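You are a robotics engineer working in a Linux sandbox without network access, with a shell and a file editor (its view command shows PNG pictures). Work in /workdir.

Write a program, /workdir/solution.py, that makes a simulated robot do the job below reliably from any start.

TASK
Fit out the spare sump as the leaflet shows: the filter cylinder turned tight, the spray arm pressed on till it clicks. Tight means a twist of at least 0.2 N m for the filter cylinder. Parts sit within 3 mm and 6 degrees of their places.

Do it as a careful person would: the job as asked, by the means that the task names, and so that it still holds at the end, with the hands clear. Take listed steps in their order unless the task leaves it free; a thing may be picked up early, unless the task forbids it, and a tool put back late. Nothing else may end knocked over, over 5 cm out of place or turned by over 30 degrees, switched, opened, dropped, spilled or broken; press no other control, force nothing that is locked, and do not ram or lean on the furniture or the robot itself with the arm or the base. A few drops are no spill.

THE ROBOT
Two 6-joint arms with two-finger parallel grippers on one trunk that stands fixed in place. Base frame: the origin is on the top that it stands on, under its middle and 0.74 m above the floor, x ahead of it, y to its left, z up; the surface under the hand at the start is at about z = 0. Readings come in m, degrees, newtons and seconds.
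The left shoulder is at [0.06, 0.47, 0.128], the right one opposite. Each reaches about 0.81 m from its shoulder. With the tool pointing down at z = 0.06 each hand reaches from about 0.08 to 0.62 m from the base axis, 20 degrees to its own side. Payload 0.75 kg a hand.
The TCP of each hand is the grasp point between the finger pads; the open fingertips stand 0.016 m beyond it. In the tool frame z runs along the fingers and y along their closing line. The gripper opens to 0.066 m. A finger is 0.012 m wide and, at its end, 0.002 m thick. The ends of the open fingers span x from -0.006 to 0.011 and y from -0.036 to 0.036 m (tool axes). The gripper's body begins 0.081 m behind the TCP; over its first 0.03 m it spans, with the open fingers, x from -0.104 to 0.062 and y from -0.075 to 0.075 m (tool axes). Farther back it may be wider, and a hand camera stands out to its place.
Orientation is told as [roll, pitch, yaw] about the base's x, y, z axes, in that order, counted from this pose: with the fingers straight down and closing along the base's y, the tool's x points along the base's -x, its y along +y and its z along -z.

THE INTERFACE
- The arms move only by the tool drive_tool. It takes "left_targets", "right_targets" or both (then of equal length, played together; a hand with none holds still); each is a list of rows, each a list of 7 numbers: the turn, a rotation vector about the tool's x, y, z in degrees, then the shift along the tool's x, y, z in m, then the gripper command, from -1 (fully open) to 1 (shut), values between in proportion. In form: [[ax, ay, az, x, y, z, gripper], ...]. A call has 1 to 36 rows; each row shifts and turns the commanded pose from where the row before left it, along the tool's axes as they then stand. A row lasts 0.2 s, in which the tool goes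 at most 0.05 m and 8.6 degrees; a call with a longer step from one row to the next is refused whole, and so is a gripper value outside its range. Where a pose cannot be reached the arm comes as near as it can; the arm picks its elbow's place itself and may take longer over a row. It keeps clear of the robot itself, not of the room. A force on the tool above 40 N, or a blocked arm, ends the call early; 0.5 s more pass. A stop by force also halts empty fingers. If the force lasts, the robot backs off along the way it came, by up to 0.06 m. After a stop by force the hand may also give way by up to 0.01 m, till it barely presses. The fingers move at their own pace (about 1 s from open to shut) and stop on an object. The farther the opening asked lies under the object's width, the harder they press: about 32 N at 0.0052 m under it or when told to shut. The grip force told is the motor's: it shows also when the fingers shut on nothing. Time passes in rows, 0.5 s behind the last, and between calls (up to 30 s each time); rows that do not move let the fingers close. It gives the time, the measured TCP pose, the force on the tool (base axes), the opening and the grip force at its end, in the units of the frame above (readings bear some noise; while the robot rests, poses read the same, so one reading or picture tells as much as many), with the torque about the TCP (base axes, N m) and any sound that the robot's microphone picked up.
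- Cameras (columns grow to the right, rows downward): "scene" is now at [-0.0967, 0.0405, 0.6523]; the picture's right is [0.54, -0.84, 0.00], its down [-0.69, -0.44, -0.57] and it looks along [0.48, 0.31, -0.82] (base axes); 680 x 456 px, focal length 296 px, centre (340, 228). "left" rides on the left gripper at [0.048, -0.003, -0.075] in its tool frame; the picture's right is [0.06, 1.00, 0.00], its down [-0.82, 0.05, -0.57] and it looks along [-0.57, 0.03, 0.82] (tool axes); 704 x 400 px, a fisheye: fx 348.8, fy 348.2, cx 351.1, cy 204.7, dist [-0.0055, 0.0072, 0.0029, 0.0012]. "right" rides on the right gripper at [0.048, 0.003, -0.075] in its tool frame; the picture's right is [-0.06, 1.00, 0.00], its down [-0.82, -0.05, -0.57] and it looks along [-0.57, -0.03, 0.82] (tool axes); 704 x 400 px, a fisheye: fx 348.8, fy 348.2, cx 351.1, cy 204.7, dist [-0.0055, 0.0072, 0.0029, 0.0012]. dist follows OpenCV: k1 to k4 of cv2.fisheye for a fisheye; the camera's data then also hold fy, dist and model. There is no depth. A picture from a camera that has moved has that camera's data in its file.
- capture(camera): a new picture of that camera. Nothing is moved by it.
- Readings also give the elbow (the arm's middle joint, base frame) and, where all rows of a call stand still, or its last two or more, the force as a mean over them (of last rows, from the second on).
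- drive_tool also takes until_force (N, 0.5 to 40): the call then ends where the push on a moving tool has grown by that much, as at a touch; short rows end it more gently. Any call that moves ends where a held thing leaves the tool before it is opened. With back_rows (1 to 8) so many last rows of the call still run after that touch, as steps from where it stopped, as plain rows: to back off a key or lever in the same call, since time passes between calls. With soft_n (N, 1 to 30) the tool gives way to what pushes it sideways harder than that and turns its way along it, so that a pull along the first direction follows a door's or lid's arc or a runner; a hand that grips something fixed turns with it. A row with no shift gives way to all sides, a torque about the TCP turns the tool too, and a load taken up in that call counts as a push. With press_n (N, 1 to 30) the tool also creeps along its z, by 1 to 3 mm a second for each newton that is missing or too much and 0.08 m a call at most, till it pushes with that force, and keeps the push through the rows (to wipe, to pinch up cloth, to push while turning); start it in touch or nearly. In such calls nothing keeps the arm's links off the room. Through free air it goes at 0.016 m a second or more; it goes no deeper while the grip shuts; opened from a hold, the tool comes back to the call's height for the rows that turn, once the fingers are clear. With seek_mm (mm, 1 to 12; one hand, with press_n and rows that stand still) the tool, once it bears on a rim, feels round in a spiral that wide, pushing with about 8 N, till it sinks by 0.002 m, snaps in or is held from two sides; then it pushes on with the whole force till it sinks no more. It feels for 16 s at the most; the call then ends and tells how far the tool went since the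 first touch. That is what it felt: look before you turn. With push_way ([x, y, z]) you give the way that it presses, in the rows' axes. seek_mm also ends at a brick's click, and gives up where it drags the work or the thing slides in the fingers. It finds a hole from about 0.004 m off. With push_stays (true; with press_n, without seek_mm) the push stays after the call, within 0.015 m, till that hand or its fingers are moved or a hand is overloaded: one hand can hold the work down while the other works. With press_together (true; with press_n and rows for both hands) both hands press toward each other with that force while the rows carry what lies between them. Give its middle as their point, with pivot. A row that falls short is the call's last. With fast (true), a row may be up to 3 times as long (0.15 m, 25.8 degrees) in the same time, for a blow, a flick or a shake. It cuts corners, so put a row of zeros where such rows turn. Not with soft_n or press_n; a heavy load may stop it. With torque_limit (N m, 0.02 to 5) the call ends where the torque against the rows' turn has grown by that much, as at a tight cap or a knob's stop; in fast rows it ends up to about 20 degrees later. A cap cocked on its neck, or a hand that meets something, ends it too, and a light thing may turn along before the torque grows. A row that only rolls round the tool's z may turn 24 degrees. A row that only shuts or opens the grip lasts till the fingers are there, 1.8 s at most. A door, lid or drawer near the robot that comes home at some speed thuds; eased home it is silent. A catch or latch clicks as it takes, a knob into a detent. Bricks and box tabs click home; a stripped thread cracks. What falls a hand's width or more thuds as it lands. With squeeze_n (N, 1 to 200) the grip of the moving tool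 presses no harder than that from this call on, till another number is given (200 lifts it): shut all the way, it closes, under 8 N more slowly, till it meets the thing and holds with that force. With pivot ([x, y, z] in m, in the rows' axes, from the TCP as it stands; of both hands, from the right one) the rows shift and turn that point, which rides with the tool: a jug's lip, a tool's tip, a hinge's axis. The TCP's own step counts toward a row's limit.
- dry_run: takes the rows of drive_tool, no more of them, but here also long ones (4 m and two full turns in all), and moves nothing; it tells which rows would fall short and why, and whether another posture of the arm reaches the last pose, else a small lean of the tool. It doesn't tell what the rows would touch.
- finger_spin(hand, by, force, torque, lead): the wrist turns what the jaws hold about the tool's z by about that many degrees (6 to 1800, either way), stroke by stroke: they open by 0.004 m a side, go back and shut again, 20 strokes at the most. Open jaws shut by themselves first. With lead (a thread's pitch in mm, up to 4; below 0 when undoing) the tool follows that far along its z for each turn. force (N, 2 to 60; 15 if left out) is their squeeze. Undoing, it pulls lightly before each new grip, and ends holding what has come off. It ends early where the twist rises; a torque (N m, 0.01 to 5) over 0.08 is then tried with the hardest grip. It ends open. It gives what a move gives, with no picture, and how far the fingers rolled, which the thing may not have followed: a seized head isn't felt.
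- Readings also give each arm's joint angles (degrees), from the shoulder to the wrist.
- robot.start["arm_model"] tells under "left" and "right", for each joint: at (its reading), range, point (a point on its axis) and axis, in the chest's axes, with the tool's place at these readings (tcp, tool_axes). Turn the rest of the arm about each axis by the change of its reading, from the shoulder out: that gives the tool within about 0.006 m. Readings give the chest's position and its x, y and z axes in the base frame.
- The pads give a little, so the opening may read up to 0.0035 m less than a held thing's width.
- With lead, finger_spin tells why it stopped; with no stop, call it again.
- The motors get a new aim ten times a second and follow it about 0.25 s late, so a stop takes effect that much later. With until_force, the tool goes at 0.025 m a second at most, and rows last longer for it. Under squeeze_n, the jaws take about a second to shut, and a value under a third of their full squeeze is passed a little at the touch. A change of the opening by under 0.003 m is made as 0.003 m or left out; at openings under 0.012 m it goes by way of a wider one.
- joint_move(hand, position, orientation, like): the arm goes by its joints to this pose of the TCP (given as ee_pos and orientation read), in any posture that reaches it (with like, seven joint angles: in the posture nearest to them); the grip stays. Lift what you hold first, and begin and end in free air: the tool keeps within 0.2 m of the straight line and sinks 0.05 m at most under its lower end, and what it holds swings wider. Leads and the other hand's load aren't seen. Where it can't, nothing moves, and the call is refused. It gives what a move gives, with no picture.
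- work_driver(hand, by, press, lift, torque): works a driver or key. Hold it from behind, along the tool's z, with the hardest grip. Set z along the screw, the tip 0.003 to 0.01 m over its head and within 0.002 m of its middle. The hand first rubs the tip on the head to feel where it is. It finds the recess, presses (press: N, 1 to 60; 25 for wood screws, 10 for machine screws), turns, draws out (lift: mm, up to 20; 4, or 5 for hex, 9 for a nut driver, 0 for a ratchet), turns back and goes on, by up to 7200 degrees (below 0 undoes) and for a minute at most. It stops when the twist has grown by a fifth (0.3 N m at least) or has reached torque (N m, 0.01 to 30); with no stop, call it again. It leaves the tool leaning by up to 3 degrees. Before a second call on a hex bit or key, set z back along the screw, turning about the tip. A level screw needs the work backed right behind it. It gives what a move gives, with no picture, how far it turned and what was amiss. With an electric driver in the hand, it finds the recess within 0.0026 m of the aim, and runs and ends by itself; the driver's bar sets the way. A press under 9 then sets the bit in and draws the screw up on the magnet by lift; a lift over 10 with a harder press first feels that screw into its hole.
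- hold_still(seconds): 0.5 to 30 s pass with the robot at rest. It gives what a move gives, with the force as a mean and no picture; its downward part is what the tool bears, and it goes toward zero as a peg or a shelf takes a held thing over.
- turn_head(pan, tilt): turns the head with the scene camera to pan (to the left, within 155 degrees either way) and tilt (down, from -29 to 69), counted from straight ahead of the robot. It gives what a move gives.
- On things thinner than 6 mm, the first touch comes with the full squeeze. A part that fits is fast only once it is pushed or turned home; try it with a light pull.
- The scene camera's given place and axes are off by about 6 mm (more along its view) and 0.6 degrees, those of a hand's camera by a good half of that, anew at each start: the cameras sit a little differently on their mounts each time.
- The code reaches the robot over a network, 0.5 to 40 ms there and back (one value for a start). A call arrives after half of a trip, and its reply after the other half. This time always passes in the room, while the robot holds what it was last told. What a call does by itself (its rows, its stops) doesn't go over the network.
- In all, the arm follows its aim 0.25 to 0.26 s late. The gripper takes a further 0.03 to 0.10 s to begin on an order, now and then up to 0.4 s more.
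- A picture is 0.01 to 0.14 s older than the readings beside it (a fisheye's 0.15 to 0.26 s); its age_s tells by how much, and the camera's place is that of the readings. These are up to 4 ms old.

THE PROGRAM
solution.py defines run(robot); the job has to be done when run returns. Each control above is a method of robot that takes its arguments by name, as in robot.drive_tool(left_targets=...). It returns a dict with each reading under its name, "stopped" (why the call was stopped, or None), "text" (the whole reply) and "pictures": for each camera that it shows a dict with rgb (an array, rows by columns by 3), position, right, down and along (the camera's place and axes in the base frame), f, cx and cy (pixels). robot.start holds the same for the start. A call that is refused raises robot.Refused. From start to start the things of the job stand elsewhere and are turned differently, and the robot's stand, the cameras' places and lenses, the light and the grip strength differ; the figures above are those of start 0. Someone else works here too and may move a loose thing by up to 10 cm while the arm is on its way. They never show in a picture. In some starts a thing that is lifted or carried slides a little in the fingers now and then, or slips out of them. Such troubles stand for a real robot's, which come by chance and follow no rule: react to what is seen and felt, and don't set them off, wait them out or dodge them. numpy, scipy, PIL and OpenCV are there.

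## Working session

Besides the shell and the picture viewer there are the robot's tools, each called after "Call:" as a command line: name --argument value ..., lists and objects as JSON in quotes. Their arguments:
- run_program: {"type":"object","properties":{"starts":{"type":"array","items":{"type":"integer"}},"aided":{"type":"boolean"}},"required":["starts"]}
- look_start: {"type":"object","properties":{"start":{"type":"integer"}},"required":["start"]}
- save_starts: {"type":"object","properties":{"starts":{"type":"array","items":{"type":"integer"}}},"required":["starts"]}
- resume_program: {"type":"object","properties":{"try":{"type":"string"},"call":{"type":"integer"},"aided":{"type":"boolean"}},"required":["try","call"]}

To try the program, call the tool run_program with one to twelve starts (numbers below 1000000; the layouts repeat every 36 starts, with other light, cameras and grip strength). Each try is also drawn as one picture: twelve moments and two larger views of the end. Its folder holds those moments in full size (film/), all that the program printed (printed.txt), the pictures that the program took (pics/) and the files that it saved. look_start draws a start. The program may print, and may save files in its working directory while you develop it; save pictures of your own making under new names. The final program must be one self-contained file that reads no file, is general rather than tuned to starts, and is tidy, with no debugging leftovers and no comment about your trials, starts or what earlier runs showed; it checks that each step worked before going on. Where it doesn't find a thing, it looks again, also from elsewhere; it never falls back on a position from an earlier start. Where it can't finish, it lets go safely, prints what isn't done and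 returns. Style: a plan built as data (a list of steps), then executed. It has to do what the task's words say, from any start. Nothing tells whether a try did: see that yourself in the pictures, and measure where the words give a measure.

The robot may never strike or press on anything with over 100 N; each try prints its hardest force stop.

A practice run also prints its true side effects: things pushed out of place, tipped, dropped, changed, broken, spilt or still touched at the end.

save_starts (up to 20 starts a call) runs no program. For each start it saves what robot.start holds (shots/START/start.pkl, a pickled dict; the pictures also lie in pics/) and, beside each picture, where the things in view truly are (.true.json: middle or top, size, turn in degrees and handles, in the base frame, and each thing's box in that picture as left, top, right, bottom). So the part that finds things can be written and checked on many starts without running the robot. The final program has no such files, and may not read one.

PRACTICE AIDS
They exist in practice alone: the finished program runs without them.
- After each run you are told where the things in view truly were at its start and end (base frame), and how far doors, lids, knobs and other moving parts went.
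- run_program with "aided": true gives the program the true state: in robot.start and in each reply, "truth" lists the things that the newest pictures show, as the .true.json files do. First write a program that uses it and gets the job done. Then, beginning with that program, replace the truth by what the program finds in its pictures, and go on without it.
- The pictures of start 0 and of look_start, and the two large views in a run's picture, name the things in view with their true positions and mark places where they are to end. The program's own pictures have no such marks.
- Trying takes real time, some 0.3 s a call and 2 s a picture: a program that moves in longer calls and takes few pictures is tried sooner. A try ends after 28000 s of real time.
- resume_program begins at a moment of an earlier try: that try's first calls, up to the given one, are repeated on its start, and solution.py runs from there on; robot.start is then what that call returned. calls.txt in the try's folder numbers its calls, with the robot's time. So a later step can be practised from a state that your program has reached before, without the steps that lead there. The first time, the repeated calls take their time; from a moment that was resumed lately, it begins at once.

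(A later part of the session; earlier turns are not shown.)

```bash
cd /workdir && ls && ls runs | tail -20 && cat runs/037_start367/log.txt | cut -c1-220 | tail -80
```

```text
__pycache__
all_ba.pkl
all_ba3.pkl
ba.py
ba2.py
ba3.py
ba_all.py
ba_fing.py
ba_sump.py
bench
benches.py
cal.pkl
core.py
e1.py
ed.py
edgestat.py
exp
fitsio.py
kin0.py
lg.sh
lib0.py
mk.py
mont.py
o1.txt
o2.txt
pics
plansim.py
runs
sd.py
shots
showlog.py
sl.py
sm.py
solution.py
solution_034.py
src
src_021
src_025
src_026
src_031
src_032
start0
sump_ba.pkl
t1.py
t10.py
t11.py
t12.py
t13.py
t14.py
t15.py
t16.py
t17.py
t18.py
t19.py
t2.py
t20.py
t21.py
t22.py
t3.py
t30.py
t31.py
t32.py
t33.py
t34.py
t35.py
t36.py
t37.py
t38.py
t39.py
t4.py
t40.py
t41.py
t42.py
t43.py
t44.py
t45.py
t46.py
t47.py
t48.py
t49.py
t5.py
t50.py
t51.py
t52.py
t53.py
t54.py
t55.py
t56.py
t6.py
t7.py
t8.py
t9.py
tab.py
unused.py
v
vis0.py
zoomfit.py
033_start229
033_start231
033_start234
033_start235
033_start236
034_start360
034_start361
034_start362
034_start363
034_start364
034_start365
034_start366
034_start367
034_start368
034_start369
034_start370
034_start371
035_start367
036_start20
037_start367
== #0 1s get_bearings
 #3 SURVEY [('leaf', 501, 243, 0), ('leaf', 398, -302, 0), ('sump', 309, 229, -90), ('arm', 309, 79, 0), ('cyli', 394, 12, -178), ('bask', 402, 584, -150), ('ring', 272, 248, 70)]
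  #3 route left n13 to [280. 257. 220.] worst 0.0
     arrived [ 0.8  3.1 -5.   1.1  0.3 -0.2] F [-2.2  3.1 -2.1]
    d0 #6 sump 0.65 n128 [-0.5 -1.4  1.3 -2.1  1.8 -1.2] 
      -> [319.6 239.8   0.4] z[0.1 0.1] yaw-91.8 slack [ 0.5  0.1  0.1 -2.7 -0.1  0.1]
  #6 route left n12 to [281. 231. 200.] worst 0.0
     arrived [-1.8 -1.1  0.8  0.3 -0.1 -0. ] F [-3.2  2.8 -1.3]
    d1 #9 sump 0.63 n119 [ 0.5 -1.2  0.5 -0.3 -0.  -0.3] 
      -> [320.3 240.    0.2] z[0.  0.2] yaw-91.8 slack [ 0.5  0.2  0.1 -2.8  0.   0.4]
  #9 route left n23 to [325. 280. 190.] worst 0.0
     arrived [-0.  -2.1  0.7 -0.4  0.2  0.4] F [-0.5 -0.4  0.1]
    d2 #12 sump 0.62 n115 [ 0.3 -0.1  0.8 -0.   0.2  0.9] 
      -> [320.8 240.5   0.5] z[ 0.1 -0. ] yaw-91.0 slack [ 0.5  0.2  0.1 -2.9 -0.1  0.2]
 #12 HOLD spray arm left direct=False w0.024 z0.013 yaw179 tilt0 cost6.1 at [320.8  90.5  23.9] z[ -1.  -57.3] yaw-1.0
  #12 route left n16 to [318.  78. 149.] worst 0.0
     arrived [ 0.8  2.4  1.7  0.5 -0.2  0.4] F [-3.2  4.8 -1.3]
    d3 #15 pray arm 0.36 n45 [ 2.4 -1.7  0.3 -0.  -0.  -2.4]  T([0.317, 0.07, 0.025], 0.0, 90)
!! Trouble as I try to juggle: the spray arm isn't where it was.
== #15 72s recover
   #16 open 0.062 0.062 F [-0.5  2.   1. ] [ 0.    0.04 -0.02] [319.7  78.6 151. ] z[0.4 0.6] yaw-0.8
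  #17 route left n37 to [260. 540. 300.] worst 0.0
     arrived [-1.7  1.7 -4.5 -1.8 -0.6 -0.2] F [2.8 0.2 2.6]
 #22 SURVEY [('leaf', 410, -293, 0), ('leaf', 513, 257, 0), ('sump', 321, 240, -91), ('arm', 321, 91, 0), ('cyli', 293, 243, -166), ('bask', 414, 595, -158), ('ring', 310, -261, 162)]
 #22 HOLD spray arm left direct=False w0.024 z0.013 yaw179 tilt0 cost6.2 at [321.3  91.1  23.9] z[ -1.  -57.3] yaw-1.0
  #22 route left n37 to [318.  78. 149.] worst 0.0
     arrived [ 0.5  0.2 -6.7  1.3  0.1  0.2] F [-2.7  5.2 -1.8]
    d4 #26 pray arm 0.64 n89 [ 3.8 -0.4  6.3  1.2  0.  -1. ]  T([0.317, 0.07, 0.025], 0.0, 90)
      -> [323.1  82.   25.8] z[ -0.3 -57.3] yaw-0.3 slack [ 0.5  1.5 -1.2 -2.7 -0.4  0.2]
== #26 135s take spray arm
    d5 #29 pray arm 0.56 n42 [ 1.6  1.4  1.6  0.   0.  -0.1]  T([0.317, 0.07, 0.025], 0.0, 90)
      -> [325.1  80.4  24.5] z[ -0.5 -57.3] yaw-0.5 slack [ 0.6  1.8 -1.5 -2.7 -0.4  0.2]
    d6 #32 pray arm 0.53 n43 [ 1.4  0.2 -0.4  0.1  0.  -0.1]  T([0.317, 0.07, 0.025], 0.0, 90)
      -> [324.7  80.6  23.6] z[ -0.5 -57.3] yaw-0.5 slack [ 0.6  1.7 -1.4 -2.7 -0.4  0.2]
   #40 settle(8) [-1.1  1.4 -0.1  0.3  0.1 -0.1]
   #42 settle(0) [-0.2 -1.2  0.8 -0.2 -0.2 -0.2]
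   #43 open 0.0 0.0253 F [ 0.3 -0.8  5. ] [ 0.03  0.05 -0.02] [321.3  66.6  48.5] z[ 0.3 -0.1] yaw-0.7
    d7 #45 pray arm 0.79 n34 [-0.2  0.3 -0.6  0.   0.  -0.2]  T([0.317, 0.069, 0.025], 0.0, 91)
      -> [324.3  79.8  23.2] z[ -0.7 -57.3] yaw-0.7 slack [ 0.6  1.7 -1.3 -2.7 -0.4  0.2]
== #46 135s put_down
 SPOT [150.6  80.   19.6] z[-46.9  -0. ] yaw-90.0
  #46 route left n63 to [155.  83.  88.] worst 0.0
     arrived [-0.2 -0.6  2.7 -0.8 -0.5 -0.6] F [ 0.3 -1.   0.3]
    d8 #50 pray arm 0.42 n30 [ 0.6  1.   0.9  1.5 -0.3 -1.5]  T([0.132, 0.085, 0.065], -93.0, 62)
    load slide None gap 0.0236
   #55 lower 64>33 True 60:1 58:0 54:-0 52:6 F [ 1.1 -0.9  6.3] off [-0.  -1.7] foot 24.1  T([0.132, 0.084, 0.028], -93.0, 62)
   #57 open 0.0373 0.0377 F [ 2.4 -3.9 -1. ] [ 0.06  0.01 -0.09] [154.   82.2  52.9] z[-33.3  -0.3] yaw-90.0
 #58 HOLD spray arm left direct=True w0.0483 z0.012 yaw-70 tilt-0 cost0.0 at [150.4  78.6   0. ] z[0. 0.] yaw-90.1
  #58 route left n30 to [151.  76. 120.] worst 0.0
     arrived [ 3.2 -1.2  2.3 -0.4 -0.5 -0.1] F [ 1.4 -5.2  0.6]
    d9 #61 pray arm 0.92 n110 [-0.9  0.8 -0.4 -0.2  0.2  1. ]  T([0.155, 0.084, 0.013], -89.0, 0)
      -> [158.4  79.6  -0.4] z[0.2 0.1] yaw-89.1 slack [ 0.6  1.7 -1.3 -2.8 -0.4  0.2]
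== #61 142s take spray arm
    d10 #64 pray arm 0.90 n112 [-0.2 -0.1 -1.1 -0.2  0.3  0.1]  T([0.155, 0.084, 0.013], -89.0, 0)
      -> [158.3  79.8  -0.9] z[0.2 0.2] yaw-89.1 slack [ 0.6  1.6 -1.3 -2.8 -0.3  0.2]
    d11 #67 pray arm 0.88 n110 [ 0.1 -1.2 -1.7 -0.2  0.3 -0.1]  T([0.155, 0.084, 0.013], -89.0, 0)
      -> [158.4  80.3  -1.4] z[0.3 0.2] yaw-89.2 slack [ 0.6  1.6 -1.2 -2.9 -0.3  0.2]
   #68 settle(1) [-0.5 -0.1  0.1  0.1 -0.1 -0. ]
   #70 settle(0) [ 0.5  0.4 -1.  -0.3  0.6  0.3]
   #71 open 0.0 0.0484 F [-0.5 -0.6  5.9] [-0.04  0.2  -0.03] [159.9  77.9  17.1] z[-0.8 -0.5] yaw110.9
    d12 #73 pray arm 0.78 n83 [ 0.4  0.  -0.1 -0.  -0.1  0. ]  T([0.155, 0.084, 0.013], -89.0, 0)
      -> [158.8  80.3  -1.5] z[0.1 0.2] yaw-89.2 slack [ 0.6  1.6 -1.2 -2.9 -0.3  0.3]
== #74 143s put_down
 SPOT [160.  80.   0.] z[0. 0.] yaw-90.0
  #74 route left n1 to [161.  78.  59.] worst 0.0
     arrived [ 0.3 -0.7  2.3 -0.2 -0.1  0.2] F [0.7 1.6 0. ]
    d13 #77 pray arm 0.78 n81 [-0.  -0.2 -0.1 -0.8 -0.4  0.2]  T([0.156, 0.083, 0.056], -90.0, 1)
    load slide [-0.1 -0.1  0.1 -0.2 -0.9 -0.2] gap 0.0484
   #84 lower 34>4 True 27:1 24:0 19:1 17:2 17:6 F [-0.4  4.2  5.8] off [-2.8  0.4] foot -1.6  T([0.154, 0.084, 0.013], -90.0, 0)
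   #86 open 0.060399999999999995 0.0602 F [ 0.9 -3.1 -0.9] [-0.08  0.    0.04] [159.1  77.1  17.3] z[-0.8 -0.2] yaw109.5
RECOVERED
  #87 route left n25 to [260. 540. 300.] worst 0.1
     arrived [ 0.5  0.3 -2.5 -1.7 -0.2  0.3] F [2.7 0.3 2.2]
```

```bash
cd /workdir && wc -l src/*.py && cat exp/right_arm.py exp/resumed.py exp/trace.py && cat mk.py
```

```text
  144 src/a_head.py
  311 src/b_shapes.py
  195 src/c_vision.py
   65 src/d_kin.py
  269 src/e_arm.py
  167 src/f_survey.py
  281 src/g_plan.py
  444 src/h_job.py
 1876 total
wrap(Job,'turn_over',lambda *a: VERBOSE.__setitem__(0,False),lambda *a: (say('== turn over'),VERBOSE.__setitem__(0,True)))
_drv=Arm.drive
def drive(a,steps,**o):
    _drv(a,steps,**o)
    if VERBOSE[0] and a.load is not None and a.load.shape is SPRAY_ARM and PEEK:
        r=a.robot.capture(camera='scene'); say('       gap',a.gap,a.reply[a.side+'_grip_force'],TRUTH.get('spray arm'),'j',np.degrees(a.joints).round())
        cv2.imwrite(f'peek{CALLS[0]:03d}.jpg',r['pictures']['scene']['rgb'][:,:,::-1])
Arm.drive=drive; PEEK=True
def juggle(job):
    job.fetch(SPRAY_ARM); job.put_down(job.fitter); say('RECOVERED')
def _run(robot):
    job=Job(robot); carry_out(job,PLAN[0])
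    if not carry_out(job,Step('juggle',juggle)): job.give_up()
    job.clear_hands()
ATTEMPTS=3
MODEL={'left': {'at': [30.93, -8.89, 0.01, 90.71, 0.0, 99.29, 30.75], 'range': [[-175.0, 175.0], [-104.0, 70.0], [0.0, 0.0], [2.0, 178.0], [-175.0, 175.0], [-105.0, 126.0], [-175.0, 175.0]], 'point': [[0.06, 0.47, -0.048], [0.06, 0.47, 0.0], [0.06, 0.47, 0.0], [0.0707, 0.4636, 0.3056], [0.2405, 0.3618, 0.3341], [0.3255, 0.311, 0.3483], [0.3237, 0.312, 0.2436]], 'axis': [[0.0, 0.0, -1.0], [0.5139, 0.8578, 0.0], [0.0, 0.0, 0.0], [0.5139, 0.8578, 0.0], [-0.8491, 0.5087, -0.1422], [0.5139, 0.8578, 0.0], [0.0167, -0.0101, 0.9998]], 'slides': [False, False, False, False, False, False, False], 'tcp': [0.3222, 0.313, 0.1486], 'tool_axes': [[-0.9999, 0.0021, 0.016], [0.0023, 0.9999, 0.01], [-0.0159, 0.0101, -0.9998]]}, 'right': {'at': [62.62, 39.79, 0.0, 19.41, 0.12, 122.08, 62.16], 'range': [[-175.0, 175.0], [-104.0, 70.0], [0.0, 0.0], [2.0, 178.0], [-175.0, 175.0], [-105.0, 126.0], [-175.0, 175.0]], 'point': [[0.06, -0.47, -0.048], [0.06, -0.47, 0.0], [0.06, -0.47, 0.0], [0.1694, -0.2589, 0.1924], [0.2484, -0.1063, 0.2948], [0.2879, -0.03, 0.346], [0.2866, -0.0321, 0.2413]], 'axis': [[0.0, 0.0, 1.0], [-0.888, 0.4599, 0.0], [0.0, 0.0, 0.0], [-0.888, 0.4599, 0.0], [0.3951, 0.7628, 0.512], [-0.8884, 0.459, 0.0018], [-0.0119, -0.0192, -0.9997]], 'slides': [False, False, False, False, False, False, False], 'tcp': [0.2856, -0.0339, 0.1463], 'tool_axes': [[-0.9999, -0.0081, 0.0113], [-0.0084, 0.9998, -0.0191], [-0.0111, -0.0192, -0.9998]]}}
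_init=Job.__init__
def _resumed(job,robot):
    if 'arm_model' not in robot.start: say('no arm model at resume'); robot.start['arm_model']=MODEL
    _init(job,robot)
Job.__init__=_resumed
import pickle, traceback, time, functools
np.set_printoptions(linewidth=200,suppress=True)
LOG=open('log.txt','w'); FITS=[]; NPIC=[0]; CALLS=[0]; TRUTH={}
def say(*a): print(*a,file=LOG,flush=True)
U=np.array([1e3,1e3,1e3,57.3,57.3,57.3])
def fmt(t): return 'None' if t is None else f"{(t[:3,3]*1e3).round(1)} z{(np.degrees(t[:2,2])).round(1)} yaw{np.degrees(yaw_of(t)):.1f}"
class Rec:
    def __init__(s,robot): s.r=robot; s.start=robot.start; s.Refused=robot.Refused; s.k=0
    def __getattr__(s,name):
        def call(**k):
            r=getattr(s.r,name)(**k); CALLS[0]+=1
            for t in r.get('truth') or []:
                if isinstance(t,dict) and 'name' in t: TRUTH[t['name'].replace('short ','')]=(CALLS[0],t['centre'],t['yaw'],t['tilt'])
            extra=[l for l in r['text'].split('\n') if l and not l.startswith(('left_','right_','chest','head pan','t:','right joints','left joints','stops so far','stopped in'))]
            if name=='drive_tool' and (extra or r['stopped']): say(f'  #{CALLS[0]}',r['stopped'],extra)
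            if name=='capture' and k['camera']=='scene': s.k+=1; pickle.dump(r['pictures']['scene'],open(f'scene{s.k}.pkl','wb'))
            return r
        return call
def draw(view,shape,place,others,tag):
    FITS.append((tag,view.rgb.astype(np.uint8),view.camera,view.focal,view.centre,view.fisheye,np.packbits(view.usable),[(shape.name,place,[(o.name,p) for o,p in others])]))
    im=np.clip((view.rgb[:,:,::-1]/255.)**.75*255,0,255).astype(np.uint8).copy()
    im[~view.usable]=(im[~view.usable]*.7+(40,0,0)).astype(np.uint8)
    e,px,n=view.shown_edges(shape,place,others)
    for u,v in px[view.usable[view.index(px)]]: cv2.circle(im,(int(u*4),int(v*4)),4,(0,255,0),-1,cv2.LINE_AA,2)
    cv2.putText(im,f"{NPIC[0]} {tag}",(5,20),0,0.7,(0,255,255),2); cv2.imwrite(f'd{NPIC[0]:03d}.jpg',im); NPIC[0]+=1
def wrap(cls,name,after=None,before=None):
    f=getattr(cls,name)
    @functools.wraps(f)
    def g(*a,**k):
        c=before(*a,**k) if before else None
        r=f(*a,**k)
        if after: after(r,c,*a,**k)
        return r
    setattr(cls,name,g)
    for s in PLAN:
        if s.skill is f: s.skill=g
def tr(sh):
    t=TRUTH.get(sh.name); return '' if t is None or t[0]<CALLS[0]-1 else f' T{t[1:]}'
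PEND=[]; CONF=[False]
wrap(View,'confirm',None,lambda *a: CONF.__setitem__(0,True))
def _refine(r,c,v,shape,place,doubt,others=(),expected=None,**k): PEND.append((r,v,shape,place,doubt,others,expected,v.camera.copy()))
def flush(*a,**k):
    if not PEND: return
    conf=CONF[0]; CONF[0]=False
    r,v,shape,place,doubt,others,expected,cam=max(PEND,key=lambda x:x[0].count*((1.15 if x is PEND[0] else x[0].support>.65) if conf else 1)); PEND.clear()
    if shape.name!='fingers': draw(v,shape,r.pose,others,f'{shape.name} {r.support:.2f}'); FITS[-1]+=((expected,doubt),)
    if shape.name!='fingers' or r.support<.8: say(f'    d{NPIC[0]-1} #{CALLS[0]} {shape.name[-8:]} {r.support:.2f} n{r.count}',(offset(place if expected is None else expected,r.pose)*U).round(1),tr(shape))
wrap(View,'refine',_refine)
wrap(Arm,'learn',None,flush)
for n in ('locate','measure_load','find_mount'): wrap(Arm,n,flush)
wrap(Job,'inspect',flush)
wrap(Arm,'learn',lambda r,c,a,*x,**k: say('      ->',fmt(r),'slack',np.degrees(a.slack).round(1)))
wrap(Arm,'measure_load',lambda r,c,a,*x: say('    load slide',None if r is None else (offset(a.load.place,r)*U).round(1),'gap',a.gap))
ZS=[]
def _low0(a,*x,**k): ZS.clear(); return a.tool[2,3]
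wrap(Arm,'move',lambda r,c,a,*x,**k: ZS.append(f'{a.tool[2,3]*1e3:.0f}:{a.force[2]:.0f}'))
wrap(Arm,'lower',lambda r,c,a,line,floor,*x,**k: say(f'   #{CALLS[0]} lower {c*1e3:.0f}>{floor*1e3:.0f}',r,' '.join(ZS[-5:]),'F',a.force,'off',(offset(line,a.tool)*U).round(1)[:2],'' if a.load is None else f'foot {(a.tool@a.load.place)[2,3]*1e3:.1f}',tr(a.load.shape) if a.load else ''),_low0)
wrap(Arm,'settle',lambda r,c,a,t,*x: say(f'   #{CALLS[0]} settle({CALLS[0]-c})',(offset(t,a.tool)*U).round(1)),lambda *a:CALLS[0])
wrap(Arm,'set_opening',lambda r,c,a,o: say(f'   #{CALLS[0]} open',o,a.gap,'F',a.force,a.torque,fmt(a.tool)))
def _hold(r,c,p,sh,*a):
    h=r[0]; T=p.bench.places[sh]@h.tool; say(f' #{CALLS[0]} HOLD {sh.name} {h.arm.side} direct={r[1]} w{h.grip.width} z{h.grip.middle[2]} yaw{np.degrees(wrapped(np.arctan2(T[1,1],T[0,1])-np.pi/2)):.0f} tilt{-np.degrees(np.arcsin(T[2,0])):.0f} cost{h.cost:.1f} at',fmt(p.bench.places[sh]))
wrap(Planner,'choose_hold',_hold)
wrap(Planner,'free_spot',lambda r,*a: say(' SPOT',fmt(r)))
wrap(Planner,'stroke',lambda r,*a: say(' STROKE',np.degrees(r).round()))
wrap(Planner,'route',lambda r,c,p,a,g: say(f'  #{CALLS[0]} route {a.side} n{len(r)} to',(g[:3,3]*1e3).round(),'worst %.1f'%max(p.bench.crowding(a,j,max(a.gap,a.opening),a.load and a.load.shape,a.load) for j in r)))
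wrap(Bench,'update',lambda r,c,b,s: say(f' #{CALLS[0]} SURVEY',[(sh.name.split()[-1][:4],*(p[:2,3]*1e3).round().astype(int).tolist(),int(np.degrees(yaw_of(p)))) for sh,p in b.things()]))
wrap(Job,'inspect',lambda r,c,j,sh: say('  INSPECT',sh.name,fmt(r)))
wrap(Job,'travel',lambda r,c,j,a,g: say('     arrived',(offset(g,a.tool)*U).round(1),'F',a.force))
def _drive(r,c,a,steps,**o):
    if VERBOSE[0] or o: say(f'    #{CALLS[0]} drive {len(steps)}',fmt(a.tool),'F',a.force,a.torque)
VERBOSE=[False]; wrap(Arm,'drive',_drive)
wrap(Job,'twist',lambda r,c,j,m: say('  TWIST',None if r is None else round(r/DEG),'of',round(m/DEG),'z',round(j.fitter.tool[2,3]*1e3,1)))
for n in ('twist','press_home'): wrap(Job,n,lambda *a: VERBOSE.__setitem__(0,False),lambda *a: VERBOSE.__setitem__(0,True))
for n in ('get_bearings','fit','tighten','press_home','put_down','set_in','recover','take'):
    wrap(Job,n,None,lambda j,*a,n=n: say(f'== #{CALLS[0]} {time.process_time():.0f}s {n}',*[x.name for x in a if isinstance(x,Shape)]))
_print=print
def print(*a,**k):
    if 'file' not in k: _print('!!',*a,file=LOG,flush=True)
    _print(*a,**k)
_run=run
def run(robot):
    try: _run(Rec(robot))
    except Exception: say(traceback.format_exc()); raise
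    finally: pickle.dump(FITS,open('fits.pkl','wb'))
# usage: python3 mk.py [last module letter] [experiment file]  -> solution.py
import sys,glob
last=sys.argv[1] if len(sys.argv)>1 else 'z'
t=''.join(open(f).read().rstrip('\n')+'\n\n\n' for f in sorted(glob.glob(f'/workdir/src/[a-{last}]*.py'))).rstrip('\n')+'\n'
for f in sys.argv[2:]: t+='\n\n'+open(f).read()
open('/workdir/solution.py','w').write(t)
```

```bash
cd /workdir && cat src/h_job.py
```

```text
# ---------------------------------------------------------------- the job

PECKS = [radius * np.array([np.cos(angle), np.sin(angle), 0])
         for radius, count in ((0.0, 2), (0.001, 5), (0.002, 7))
         for angle in np.arange(count) * 4 * np.pi / count]
THREAD_PITCH = 0.006
NOTCH = 1.5 * DEG
TURNING_HEIGHT = 0.098    # of the TCP, so that the thread can't draw the fingertips onto the screen
TIGHT = 0.5               # N m as read, which includes the thread's and the wrist's friction
HARDEST_PRESS = 37        # N
LOOSE_PINCH, FULL_SQUEEZE = 2.5, 200    # N


class Job:
    """The robot's skills. The fitter is the arm nearer to the sump; the other only hands on."""

    def __init__(self, robot):
        self.robot = robot
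        self.arms = [Arm(robot, side) for side in ("left", "right")]
        self.bench = Bench()
        self.planner = Planner(self.bench)
        self.fitter = None

    # ---- getting about and looking

    def travel(self, arm, goal):
        arm.follow(self.planner.route(arm, goal))
        if length(offset(arm.tool, goal)[:3]) > 0.025:
            arm.go_back(raised(arm.told_tool, 0.01))
            raise Trouble(f"the {arm.side} hand doesn't get where it is sent")

    def park(self, arm):
        """Take the hand up and aside, out of the head's view of the work."""
        outward = np.sign(arm.linkage.shoulder[1])
        goal = pose((0.26, outward * 0.54, 0.30), hand_axes(outward * 20 * DEG))
        if length(offset(arm.tool, goal)[:3]) < 0.04:
            return
        arm.opening = WIDEST
        if self.bench.clutter is None:
            arm.follow(arm.sweep([arm.joints, arm.linkage.posture(goal)]))
        else:
            self.travel(arm, goal)

    def look_round(self, shape):
        """Look at the bench from the head, from several sides if need be, till the shape shows."""
        self.clear_hands()
        self.planner.failed_holds.clear()
        for pan, tilt in ((0, 54), (25, 60), (-25, 60)):
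            self.robot.turn_head(pan=pan, tilt=tilt)
            self.robot.hold_still(seconds=0.5)
            self.bench.update(Survey(self.robot.capture(camera="scene")["pictures"]["scene"]))
            if shape in self.bench.places:
                return
        if shape is SUMP or not self.look_behind_sump(shape):
            raise Trouble(f"the {shape.name} is nowhere to be seen")

    def look_behind_sump(self, shape):
        """Search the table that the sump hides from the head with the fitter's camera."""
        arm = self.fitter
        for aside in (-0.06, 0.06):
            point = self.bench.places[SUMP][:3, 3] + (0.14, aside, 0)
            tools = [upright(*point, yaw) @ pose((-0.06, 0, 0.18), TOOL_DOWN) for yaw in ALL_ROUND]
            costs = [self.planner.cost(arm, [tool], WIDEST, None) for tool in tools]
            self.travel(arm, tools[np.argmin(costs)])
            tiles = point + DISH_TILES * (1, 1, 0)
            found = comb(arm.picture(), shape, tiles, shape.rests, self.bench.things())
            self.bench.choose(shape, found, 0.6)
            if shape in self.bench.places:
                return True
        return False

    def look_down(self, point, aside):
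        """Bring the fitter's camera over the point, the hand turned this far from straight out."""
        arm = self.fitter
        yaw = bearing(arm.linkage.shoulder, point) + aside
        self.travel(arm, upright(*point, yaw) @ pose((-0.04, 0, 0), TOOL_DOWN))

    def in_the_way(self, arm, shape):
        """What may hide the shape from the hand's camera."""
        things = self.bench.things(arm.load and arm.load.shape)
        if arm.load is not None:
            things.append((arm.load.shape, arm.tool @ arm.load.place))
        return [(other, place) for other, place in things if other is not shape]

    def see_sump(self, view, reach=0.004, turns=UNTURNED):
        arm = self.fitter
        self.bench.found_at(SUMP, arm.sump)
        seen = arm.locate(view, SUMP, arm.sump, reach, self.in_the_way(arm, SUMP), turns)
        self.bench.found_at(SUMP, arm.sump)
        return seen

    def get_bearings(self):
        """Find the sump, and calibrate the fitter's arm by looking at it from three sides."""
        self.bench.places.pop(SUMP, None)
        self.look_round(SUMP)
        sump = self.bench.places[SUMP]
        arm = min(self.arms, key=lambda arm: length(arm.linkage.shoulder - sump[:3, 3]))
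        self.fitter, arm.sump = arm, sump
        turns = grid(span(3 * DEG, 3 * DEG), span(3 * DEG, 3 * DEG), span(8 * DEG, 4 * DEG))
        for aside, height, reach in ((0, 0.22, 0.04), (55, 0.2, 0.015), (-55, 0.19, 0.008)):
            self.look_down(arm.sump[:3, 3] + UP * height, aside * DEG)
            if self.see_sump(arm.picture(), reach, turns) is None:
                raise Trouble("the hand's camera doesn't show the sump")
            turns = turns / 2

    # ---- taking and putting down

    def sight(self, arm, shape, reach, turns=UNTURNED):
        """Find a loose part with the hand's camera."""
        guess, view, others = self.bench.places[shape], arm.picture(), self.in_the_way(arm, shape)
        place = arm.locate(view, shape, guess, reach, others, turns)
        if place is not None:
            self.bench.found_at(shape, slid(guess, place))
            return place
        place = view.find_askew(shape, guess, reach, turns, others)
        if place is None:
            self.bench.missed_at(shape)
            raise Trouble(f"the {shape.name} isn't where it was")
        self.bench.found_at(shape, place)
        return place

    def approach(self, shape):
        """Bring a hand over the part; gives the hold and whether the part is set in with it."""
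        for seen_before in range(4):
            expected = self.bench.places[shape]
            hold, direct = self.planner.choose_hold(shape, self.fitter, self.arms)
            for arm in self.arms:
                if arm is not hold.arm:
                    self.park(arm)
            hold.arm.opening = hold.grip.opening
            near = backed(expected @ hold.tool, STAND_OFFS[0])
            self.travel(hold.arm, self.planner.viewpoint(hold.arm, near))
            turns = shape.headings(expected, 4 * DEG if shape is SCREEN else 10 * DEG)
            if seen_before or shape is SPRAY_ARM:
                turns = turns / 6
            surprise = offset(expected, self.sight(hold.arm, shape, 0.035, turns))
            if length(surprise[:2]) < 0.025 and length(surprise[3:]) < 10 * DEG:
                return hold, direct
        raise Trouble(f"the {shape.name} is never where it is expected")

    def take(self, shape, hold):
        """Close in on the part, looking as the hand comes nearer, then grip and lift it."""
        arm, place = hold.arm, self.bench.places[shape]
        near = backed(place @ hold.tool, STAND_OFFS[0])
        if length(offset(arm.tool, near)[:3]) > 0.028:
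            self.travel(arm, near)
            place = self.sight(arm, shape, 0.015)
        for stand_off in STAND_OFFS[1:]:
            arm.move(backed(place @ hold.tool, stand_off))
            place = self.sight(arm, shape, 0.008)
        grasp = place @ hold.tool
        arm.settle(backed(grasp, STAND_OFFS[-1]))
        arm.move(backed(grasp, 0.01), 0.006)
        arm.move(grasp, 0.004)
        arm.settle(grasp, 0.0015)
        arm.set_opening(SHUT)
        if abs(arm.gap - hold.grip.width) > 0.004:
            arm.set_opening(hold.grip.opening)
            arm.move(backed(arm.tool, 0.06))
            self.bench.places.pop(shape)
            raise Trouble(f"the fingers didn't close on the {shape.name}")
        place = arm.locate(arm.picture(), shape, place, 0.003, self.in_the_way(arm, shape))
        seen = hold.load(shape).place if place is None else inverse(arm.tool) @ place
        centred = pose(-np.eye(3)[1] * carry(seen, hold.grip.middle)[1]) @ seen
        arm.load = Load(shape, centred, arm.gap)
        self.bench.places.pop(shape)
        foot = shape.lowest(arm.tool @ centred)
        arm.lift(0.05 if foot < 0.015 else max(PARTS[shape].clear + 0.015 - foot, 0.03))

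    def put_down(self, arm):
        """Stand the load on a free spot of the table and draw the hand back."""
        shape = arm.load.shape
        spot = self.planner.free_spot(arm, arm.load, self.fitter)
        self.travel(arm, raised(spot, 0.04) @ inverse(arm.load.place))
        self.watch_load(arm, arm.picture())
        tool = spot @ inverse(arm.load.place)
        arm.move(raised(tool, 0.014), 0.008)
        if not arm.lower(tool, tool[2, 3] - 0.015, 0.003, 0.002):
            raise Trouble(f"the {shape.name} doesn't come to stand")
        arm.move(raised(arm.tool, 0.002), 0.002)
        self.bench.places[shape] = slid(spot if toppled(spot) else np.eye(4), arm.release())
        arm.move(backed(arm.tool, 0.07), 0.01)

    def turn_over(self, arm):
        """Let the spray arm swing down in a loose pinch while the hand tips up, then grip anew."""
        spot = self.planner.swinging_room(arm)
        self.travel(arm, spot @ pose(axes=hand_axes(0)))
        arm.drive([np.eye(4)] * 10, squeeze_n=LOOSE_PINCH)
        try:
            arm.move(spot @ pose(axes=hand_axes(0, 70 * DEG)))
        finally:
            arm.drive([np.eye(4)] * 5, squeeze_n=FULL_SQUEEZE)
        before, after = arm.load.place[:3, 3] - PAD_MIDDLE, -arm.tool[2, :3]
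        swing = np.arctan2(after[0], after[2]) - np.arctan2(before[0], before[2])
        pads = pose(PAD_MIDDLE)
        arm.load.place = pads @ pose(axes=turn((0, swing, 0))) @ inverse(pads) @ arm.load.place
        arm.move(spot @ pose(axes=hand_axes(0)))

    def fetch(self, shape):
        """Get the part into the fitter's hand, by way of a free spot if it lies awkwardly."""
        if shape not in self.bench.places:
            self.look_round(shape)
        for _ in range(5):
            hold, direct = self.approach(shape)
            self.planner.failed_holds.append(hold)
            self.take(shape, hold)
            self.planner.failed_holds.clear()
            if direct:
                return
            if hold.grip.roll == np.pi:
                self.turn_over(hold.arm)
            self.put_down(hold.arm)
        raise Trouble(f"the {shape.name} can't be taken as it must be held")

    # ---- fitting

    def watch_load(self, arm, view):
        """Take up a slide of the load in the fingers."""
        seen = arm.measure_load(view, self.in_the_way(arm, arm.load.shape))
        if seen is not None:
            slide = offset(arm.load.place, seen)
            share = 0.3 if length(slide[:3]) < 0.0015 else 1.0
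            arm.load.place = nudged(arm.load.place, slide * share)

    def set_in(self):
        """Lower the held part into its seat, feeling round for the way in if it catches."""
        arm, part = self.fitter, PARTS[self.fitter.load.shape]
        self.bench.found_at(SUMP, arm.sump)
        seat = part.seat @ upright(0, 0, 0, self.planner.seating(arm, arm.load)[0])
        sump = arm.sump

        def tool_at(height, aside=0.0):
            """The hand's pose that holds the part's foot this high over the sump's foot."""
            return pose(aside) @ raised(sump @ seat, height - seat[2, 3]) @ inverse(arm.load.place)

        def look():
            view = arm.picture()
            self.watch_load(arm, view)
            seen = self.see_sump(view)
            return arm.sump if seen is None else seen

        def passes(mouth, goal, aside):
            """One try to get the foot past this edge and down to the goal."""
            arm.settle(tool_at(mouth + 0.006, aside))
            above, line = arm.aim, tool_at(mouth, aside)
            if not arm.lower(line, tool_at(mouth - 0.004)[2, 3], 0.0025):
                arm.lower(line, tool_at(goal - 0.008)[2, 3], leeway=0.0015)
            if arm.tool[2, 3] < tool_at(goal + part.play)[2, 3]:
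                return True
            arm.go_back(raised(above, 0.003))
            return False

        self.travel(arm, tool_at(part.clear + 0.025))
        sump = look()
        arm.move(tool_at(part.clear + 0.01), 0.006)
        goals = [mouth + 0.018 for mouth in part.mouths[1:]] + [seat[2, 3]]
        for mouth, goal in zip(part.mouths, goals):
            for aside in PECKS:
                sump = look()
                if passes(mouth, goal, aside):
                    break
            else:
                raise Trouble(f"the {part.shape.name} doesn't go in")
        arm.move(raised(arm.tool, 0.0015), 0.002)

    def inspect(self, shape):
        """Where a part that was set in stands, in the sump's frame; None if it doesn't show."""
        arm = self.fitter
        view = arm.picture()
        sump = self.see_sump(view)
        sump = arm.sump if sump is None else sump
        expected = sump @ inverse(arm.sump) @ self.bench.places[shape]
        others = self.in_the_way(arm, shape)
        leans = grid(span(8 * DEG, 8 * DEG), span(8 * DEG, 8 * DEG), [0.0])
        rivals = view.search(shape, expected, 0.006, 0.018, leans, others)
        doubt = spread(0.002, 0.002, 0.005, 3 * DEG, 3 * DEG, 5 * DEG)
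        seen = view.confirm(shape, expected, rivals, doubt, others)
        return None if seen is None else inverse(sump) @ seen

    def sits(self, shape, highest):
        """Whether a part is seen in its seat, at most this much too high; and where it was seen."""
        arm, seat = self.fitter, PARTS[shape].seat
        seen = None
        for aside in (None, 50 * DEG, -50 * DEG):
            if aside is not None:
                self.look_down(carry(arm.sump @ seat, UP * (shape.height + 0.08)), aside)
            found = self.inspect(shape)
            if found is not None:
                seen, miss = arm.sump @ found, found[:3, 3] - seat[:3, 3]
                if length(miss[:2]) < 0.0025 and miss[2] < highest and lean_of(found) < 4 * DEG:
                    return True, seen
        return False, seen

    def fit(self, shape):
        """Fetch a part, set it in, let go and see that it sits."""
        arm, part = self.fitter, PARTS[shape]
        if shape not in self.bench.fitted:
            self.fetch(shape)
            arm.heard_click = False
            self.set_in()
            yaw = yaw_of(inverse(arm.sump) @ arm.release())
            self.bench.places[shape] = arm.sump @ part.seat @ upright(0, 0, 0, yaw)
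            self.bench.fitted.append(shape)
            arm.move(backed(arm.tool, 0.065), 0.008)
        arm.opening = WIDEST
        sits, seen = self.sits(shape, part.play)
        if not sits:
            self.bench.fitted.remove(shape)
            self.bench.places.pop(shape)
            if seen is not None:
                self.bench.places[shape] = seen
            raise Trouble(f"the {shape.name} doesn't sit in its place")

    def twist(self, most):
        """Grip the cylinder and turn it clockwise; gives the turn after which it stops, or None."""
        arm = self.fitter
        arm.set_opening(SHUT)
        if abs(arm.gap - PARTS[CYLINDER].grips[0].width) > 0.004:
            raise Trouble("the fingers didn't close on the filter cylinder")
        start = arm.tool
        notch = pose((0, 0, THREAD_PITCH * NOTCH / (2 * np.pi)), turn(UP * NOTCH))
        arm.drive([pose((0, 0, 0.002))] + [notch] * int(most / NOTCH), torque_limit=0.25)
        for _ in range(20 if arm.reply["stopped"] else 0):
            if arm.torque[2] < TIGHT:
                arm.drive([notch])
        turned = length(offset(start, arm.tool)[3:]) if arm.torque[2] >= TIGHT else None
        arm.drive([inverse(notch)] * (turned is not None))
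        arm.set_opening(WIDEST)
        return turned

    def tighten(self):
        """Turn the cylinder, stroke by stroke, until even a fresh grip can't turn it further."""
        arm = self.fitter
        above_bore = upright(BORE_X, 0, TURNING_HEIGHT)
        yaws = self.planner.stroke(arm, arm.sump @ above_bore)
        grip = above_bore @ pose(axes=hand_axes(yaws[0])) @ pose((-0.001, 0, 0))
        arm.opening = WIDEST
        self.travel(arm, raised(arm.sump @ grip, 0.04))
        seen = self.see_sump(arm.picture())
        tool = (arm.sump if seen is None else seen) @ grip
        arm.move(raised(tool, 0.015), 0.008)
        arm.settle(raised(tool, 0.015), 0.0012)
        for _ in range(8):
            arm.move(tool, 0.005 if arm.tool[2, 3] > tool[2, 3] + 0.01 else 0.02)
            arm.settle(tool, 0.0012)
            turned = self.twist((len(yaws) - 1) * 15 * DEG)
            if turned is not None and turned < 8 * DEG:
                arm.move(raised(arm.tool, 0.06), 0.008)
                if self.sits(CYLINDER, 0.001)[0]:
                    return
                raise Trouble("the filter cylinder stops before it is down")
        raise Trouble("the filter cylinder doesn't get tight")

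    def press_home(self):
        """Press on the spray arm's hub with shut fingers until it clicks."""
        arm = self.fitter
        top = self.bench.places[SPRAY_ARM] @ pose((0, 0, 0.026))
        tools = [top @ pose(axes=hand_axes(yaw)) @ pose((-0.0035, 0, -0.016)) for yaw in ALL_ROUND]
        tool = min(tools, key=lambda tool: self.planner.cost(arm, [tool], SHUT, SPRAY_ARM)
                   + 0.1 * length(offset(arm.tool, tool)[3:]))
        arm.opening = SHUT
        self.travel(arm, raised(tool, 0.03))
        arm.settle(raised(tool, 0.008))
        arm.lower(tool, tool[2, 3] - 0.015, 0.003)
        for _ in range(25):
            if not arm.heard_click and length(arm.force) < HARDEST_PRESS:
                arm.move(raised(arm.tool, -0.002), 0.001)
        arm.move(raised(arm.tool, 0.05), 0.008)
        arm.set_opening(WIDEST)
        if not arm.heard_click:
            raise Trouble("no click was heard")
        if not self.sits(SPRAY_ARM, 0.002)[0]:
            raise Trouble("the spray arm doesn't sit in its place")

    def clear_hands(self):
        for arm in self.arms:
            self.park(arm)

    def recover(self):
        """After a trouble: lift the hands off the work and put down what they hold."""
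        for arm in self.arms:
            if arm.load is not None:
                foot = arm.load.shape.lowest(arm.tool @ arm.load.place)
                arm.lift(max(0.0, SPINDLE_TOP + 0.015 - foot))
                self.put_down(arm)
            elif arm.tool[2, 3] < 0.2:
                arm.set_opening(min(WIDEST, arm.gap + 0.012))
                arm.lift(min(0.06, 0.21 - arm.tool[2, 3]))

    def give_up(self):
        """Let go of anything still held, as low as it goes, and take the hands clear."""
        for arm in self.arms:
            if arm.load is not None:
                with suppress(Trouble, self.robot.Refused):
                    arm.lower(arm.tool, 0.01)
                with suppress(Trouble, self.robot.Refused):
                    arm.release()
                    arm.lift(0.06)
            with suppress(Trouble, self.robot.Refused):
                self.park(arm)


@dataclass
class Step:
    what: str
    skill: Callable
    arguments: tuple = ()


PLAN = [
    Step("find the sump", Job.get_bearings),
    Step("lay the flat filter screen into the sump", Job.fit, (SCREEN,)),
    Step("set the filter cylinder into the bore", Job.fit, (CYLINDER,)),
    Step("turn the filter cylinder tight", Job.tighten),
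    Step("set the strainer basket into the cylinder", Job.fit, (BASKET,)),
    Step("put the bearing ring over the spindle", Job.fit, (RING,)),
    Step("put the spray arm on the spindle", Job.fit, (SPRAY_ARM,)),
    Step("press the spray arm on till it clicks", Job.press_home),
    Step("take the hands clear", Job.clear_hands),
]
ATTEMPTS = 7


def carry_out(job, step):
    """Try a step until it works; False if it never does."""
    for attempt in range(ATTEMPTS):
        try:
            if attempt:
                job.recover()
            step.skill(job, *step.arguments)
            return True
        except (Trouble, job.robot.Refused) as trouble:
            print(f"Trouble as I try to {step.what}: {trouble}.")
    return False


def run(robot):
    job = Job(robot)
    for number, step in enumerate(PLAN):
        if not carry_out(job, step):
            job.give_up()
            print("Not done: " + "; ".join(rest.what for rest in PLAN[number:]) + ".")
            return
    print("The sump is fitted out.")
```

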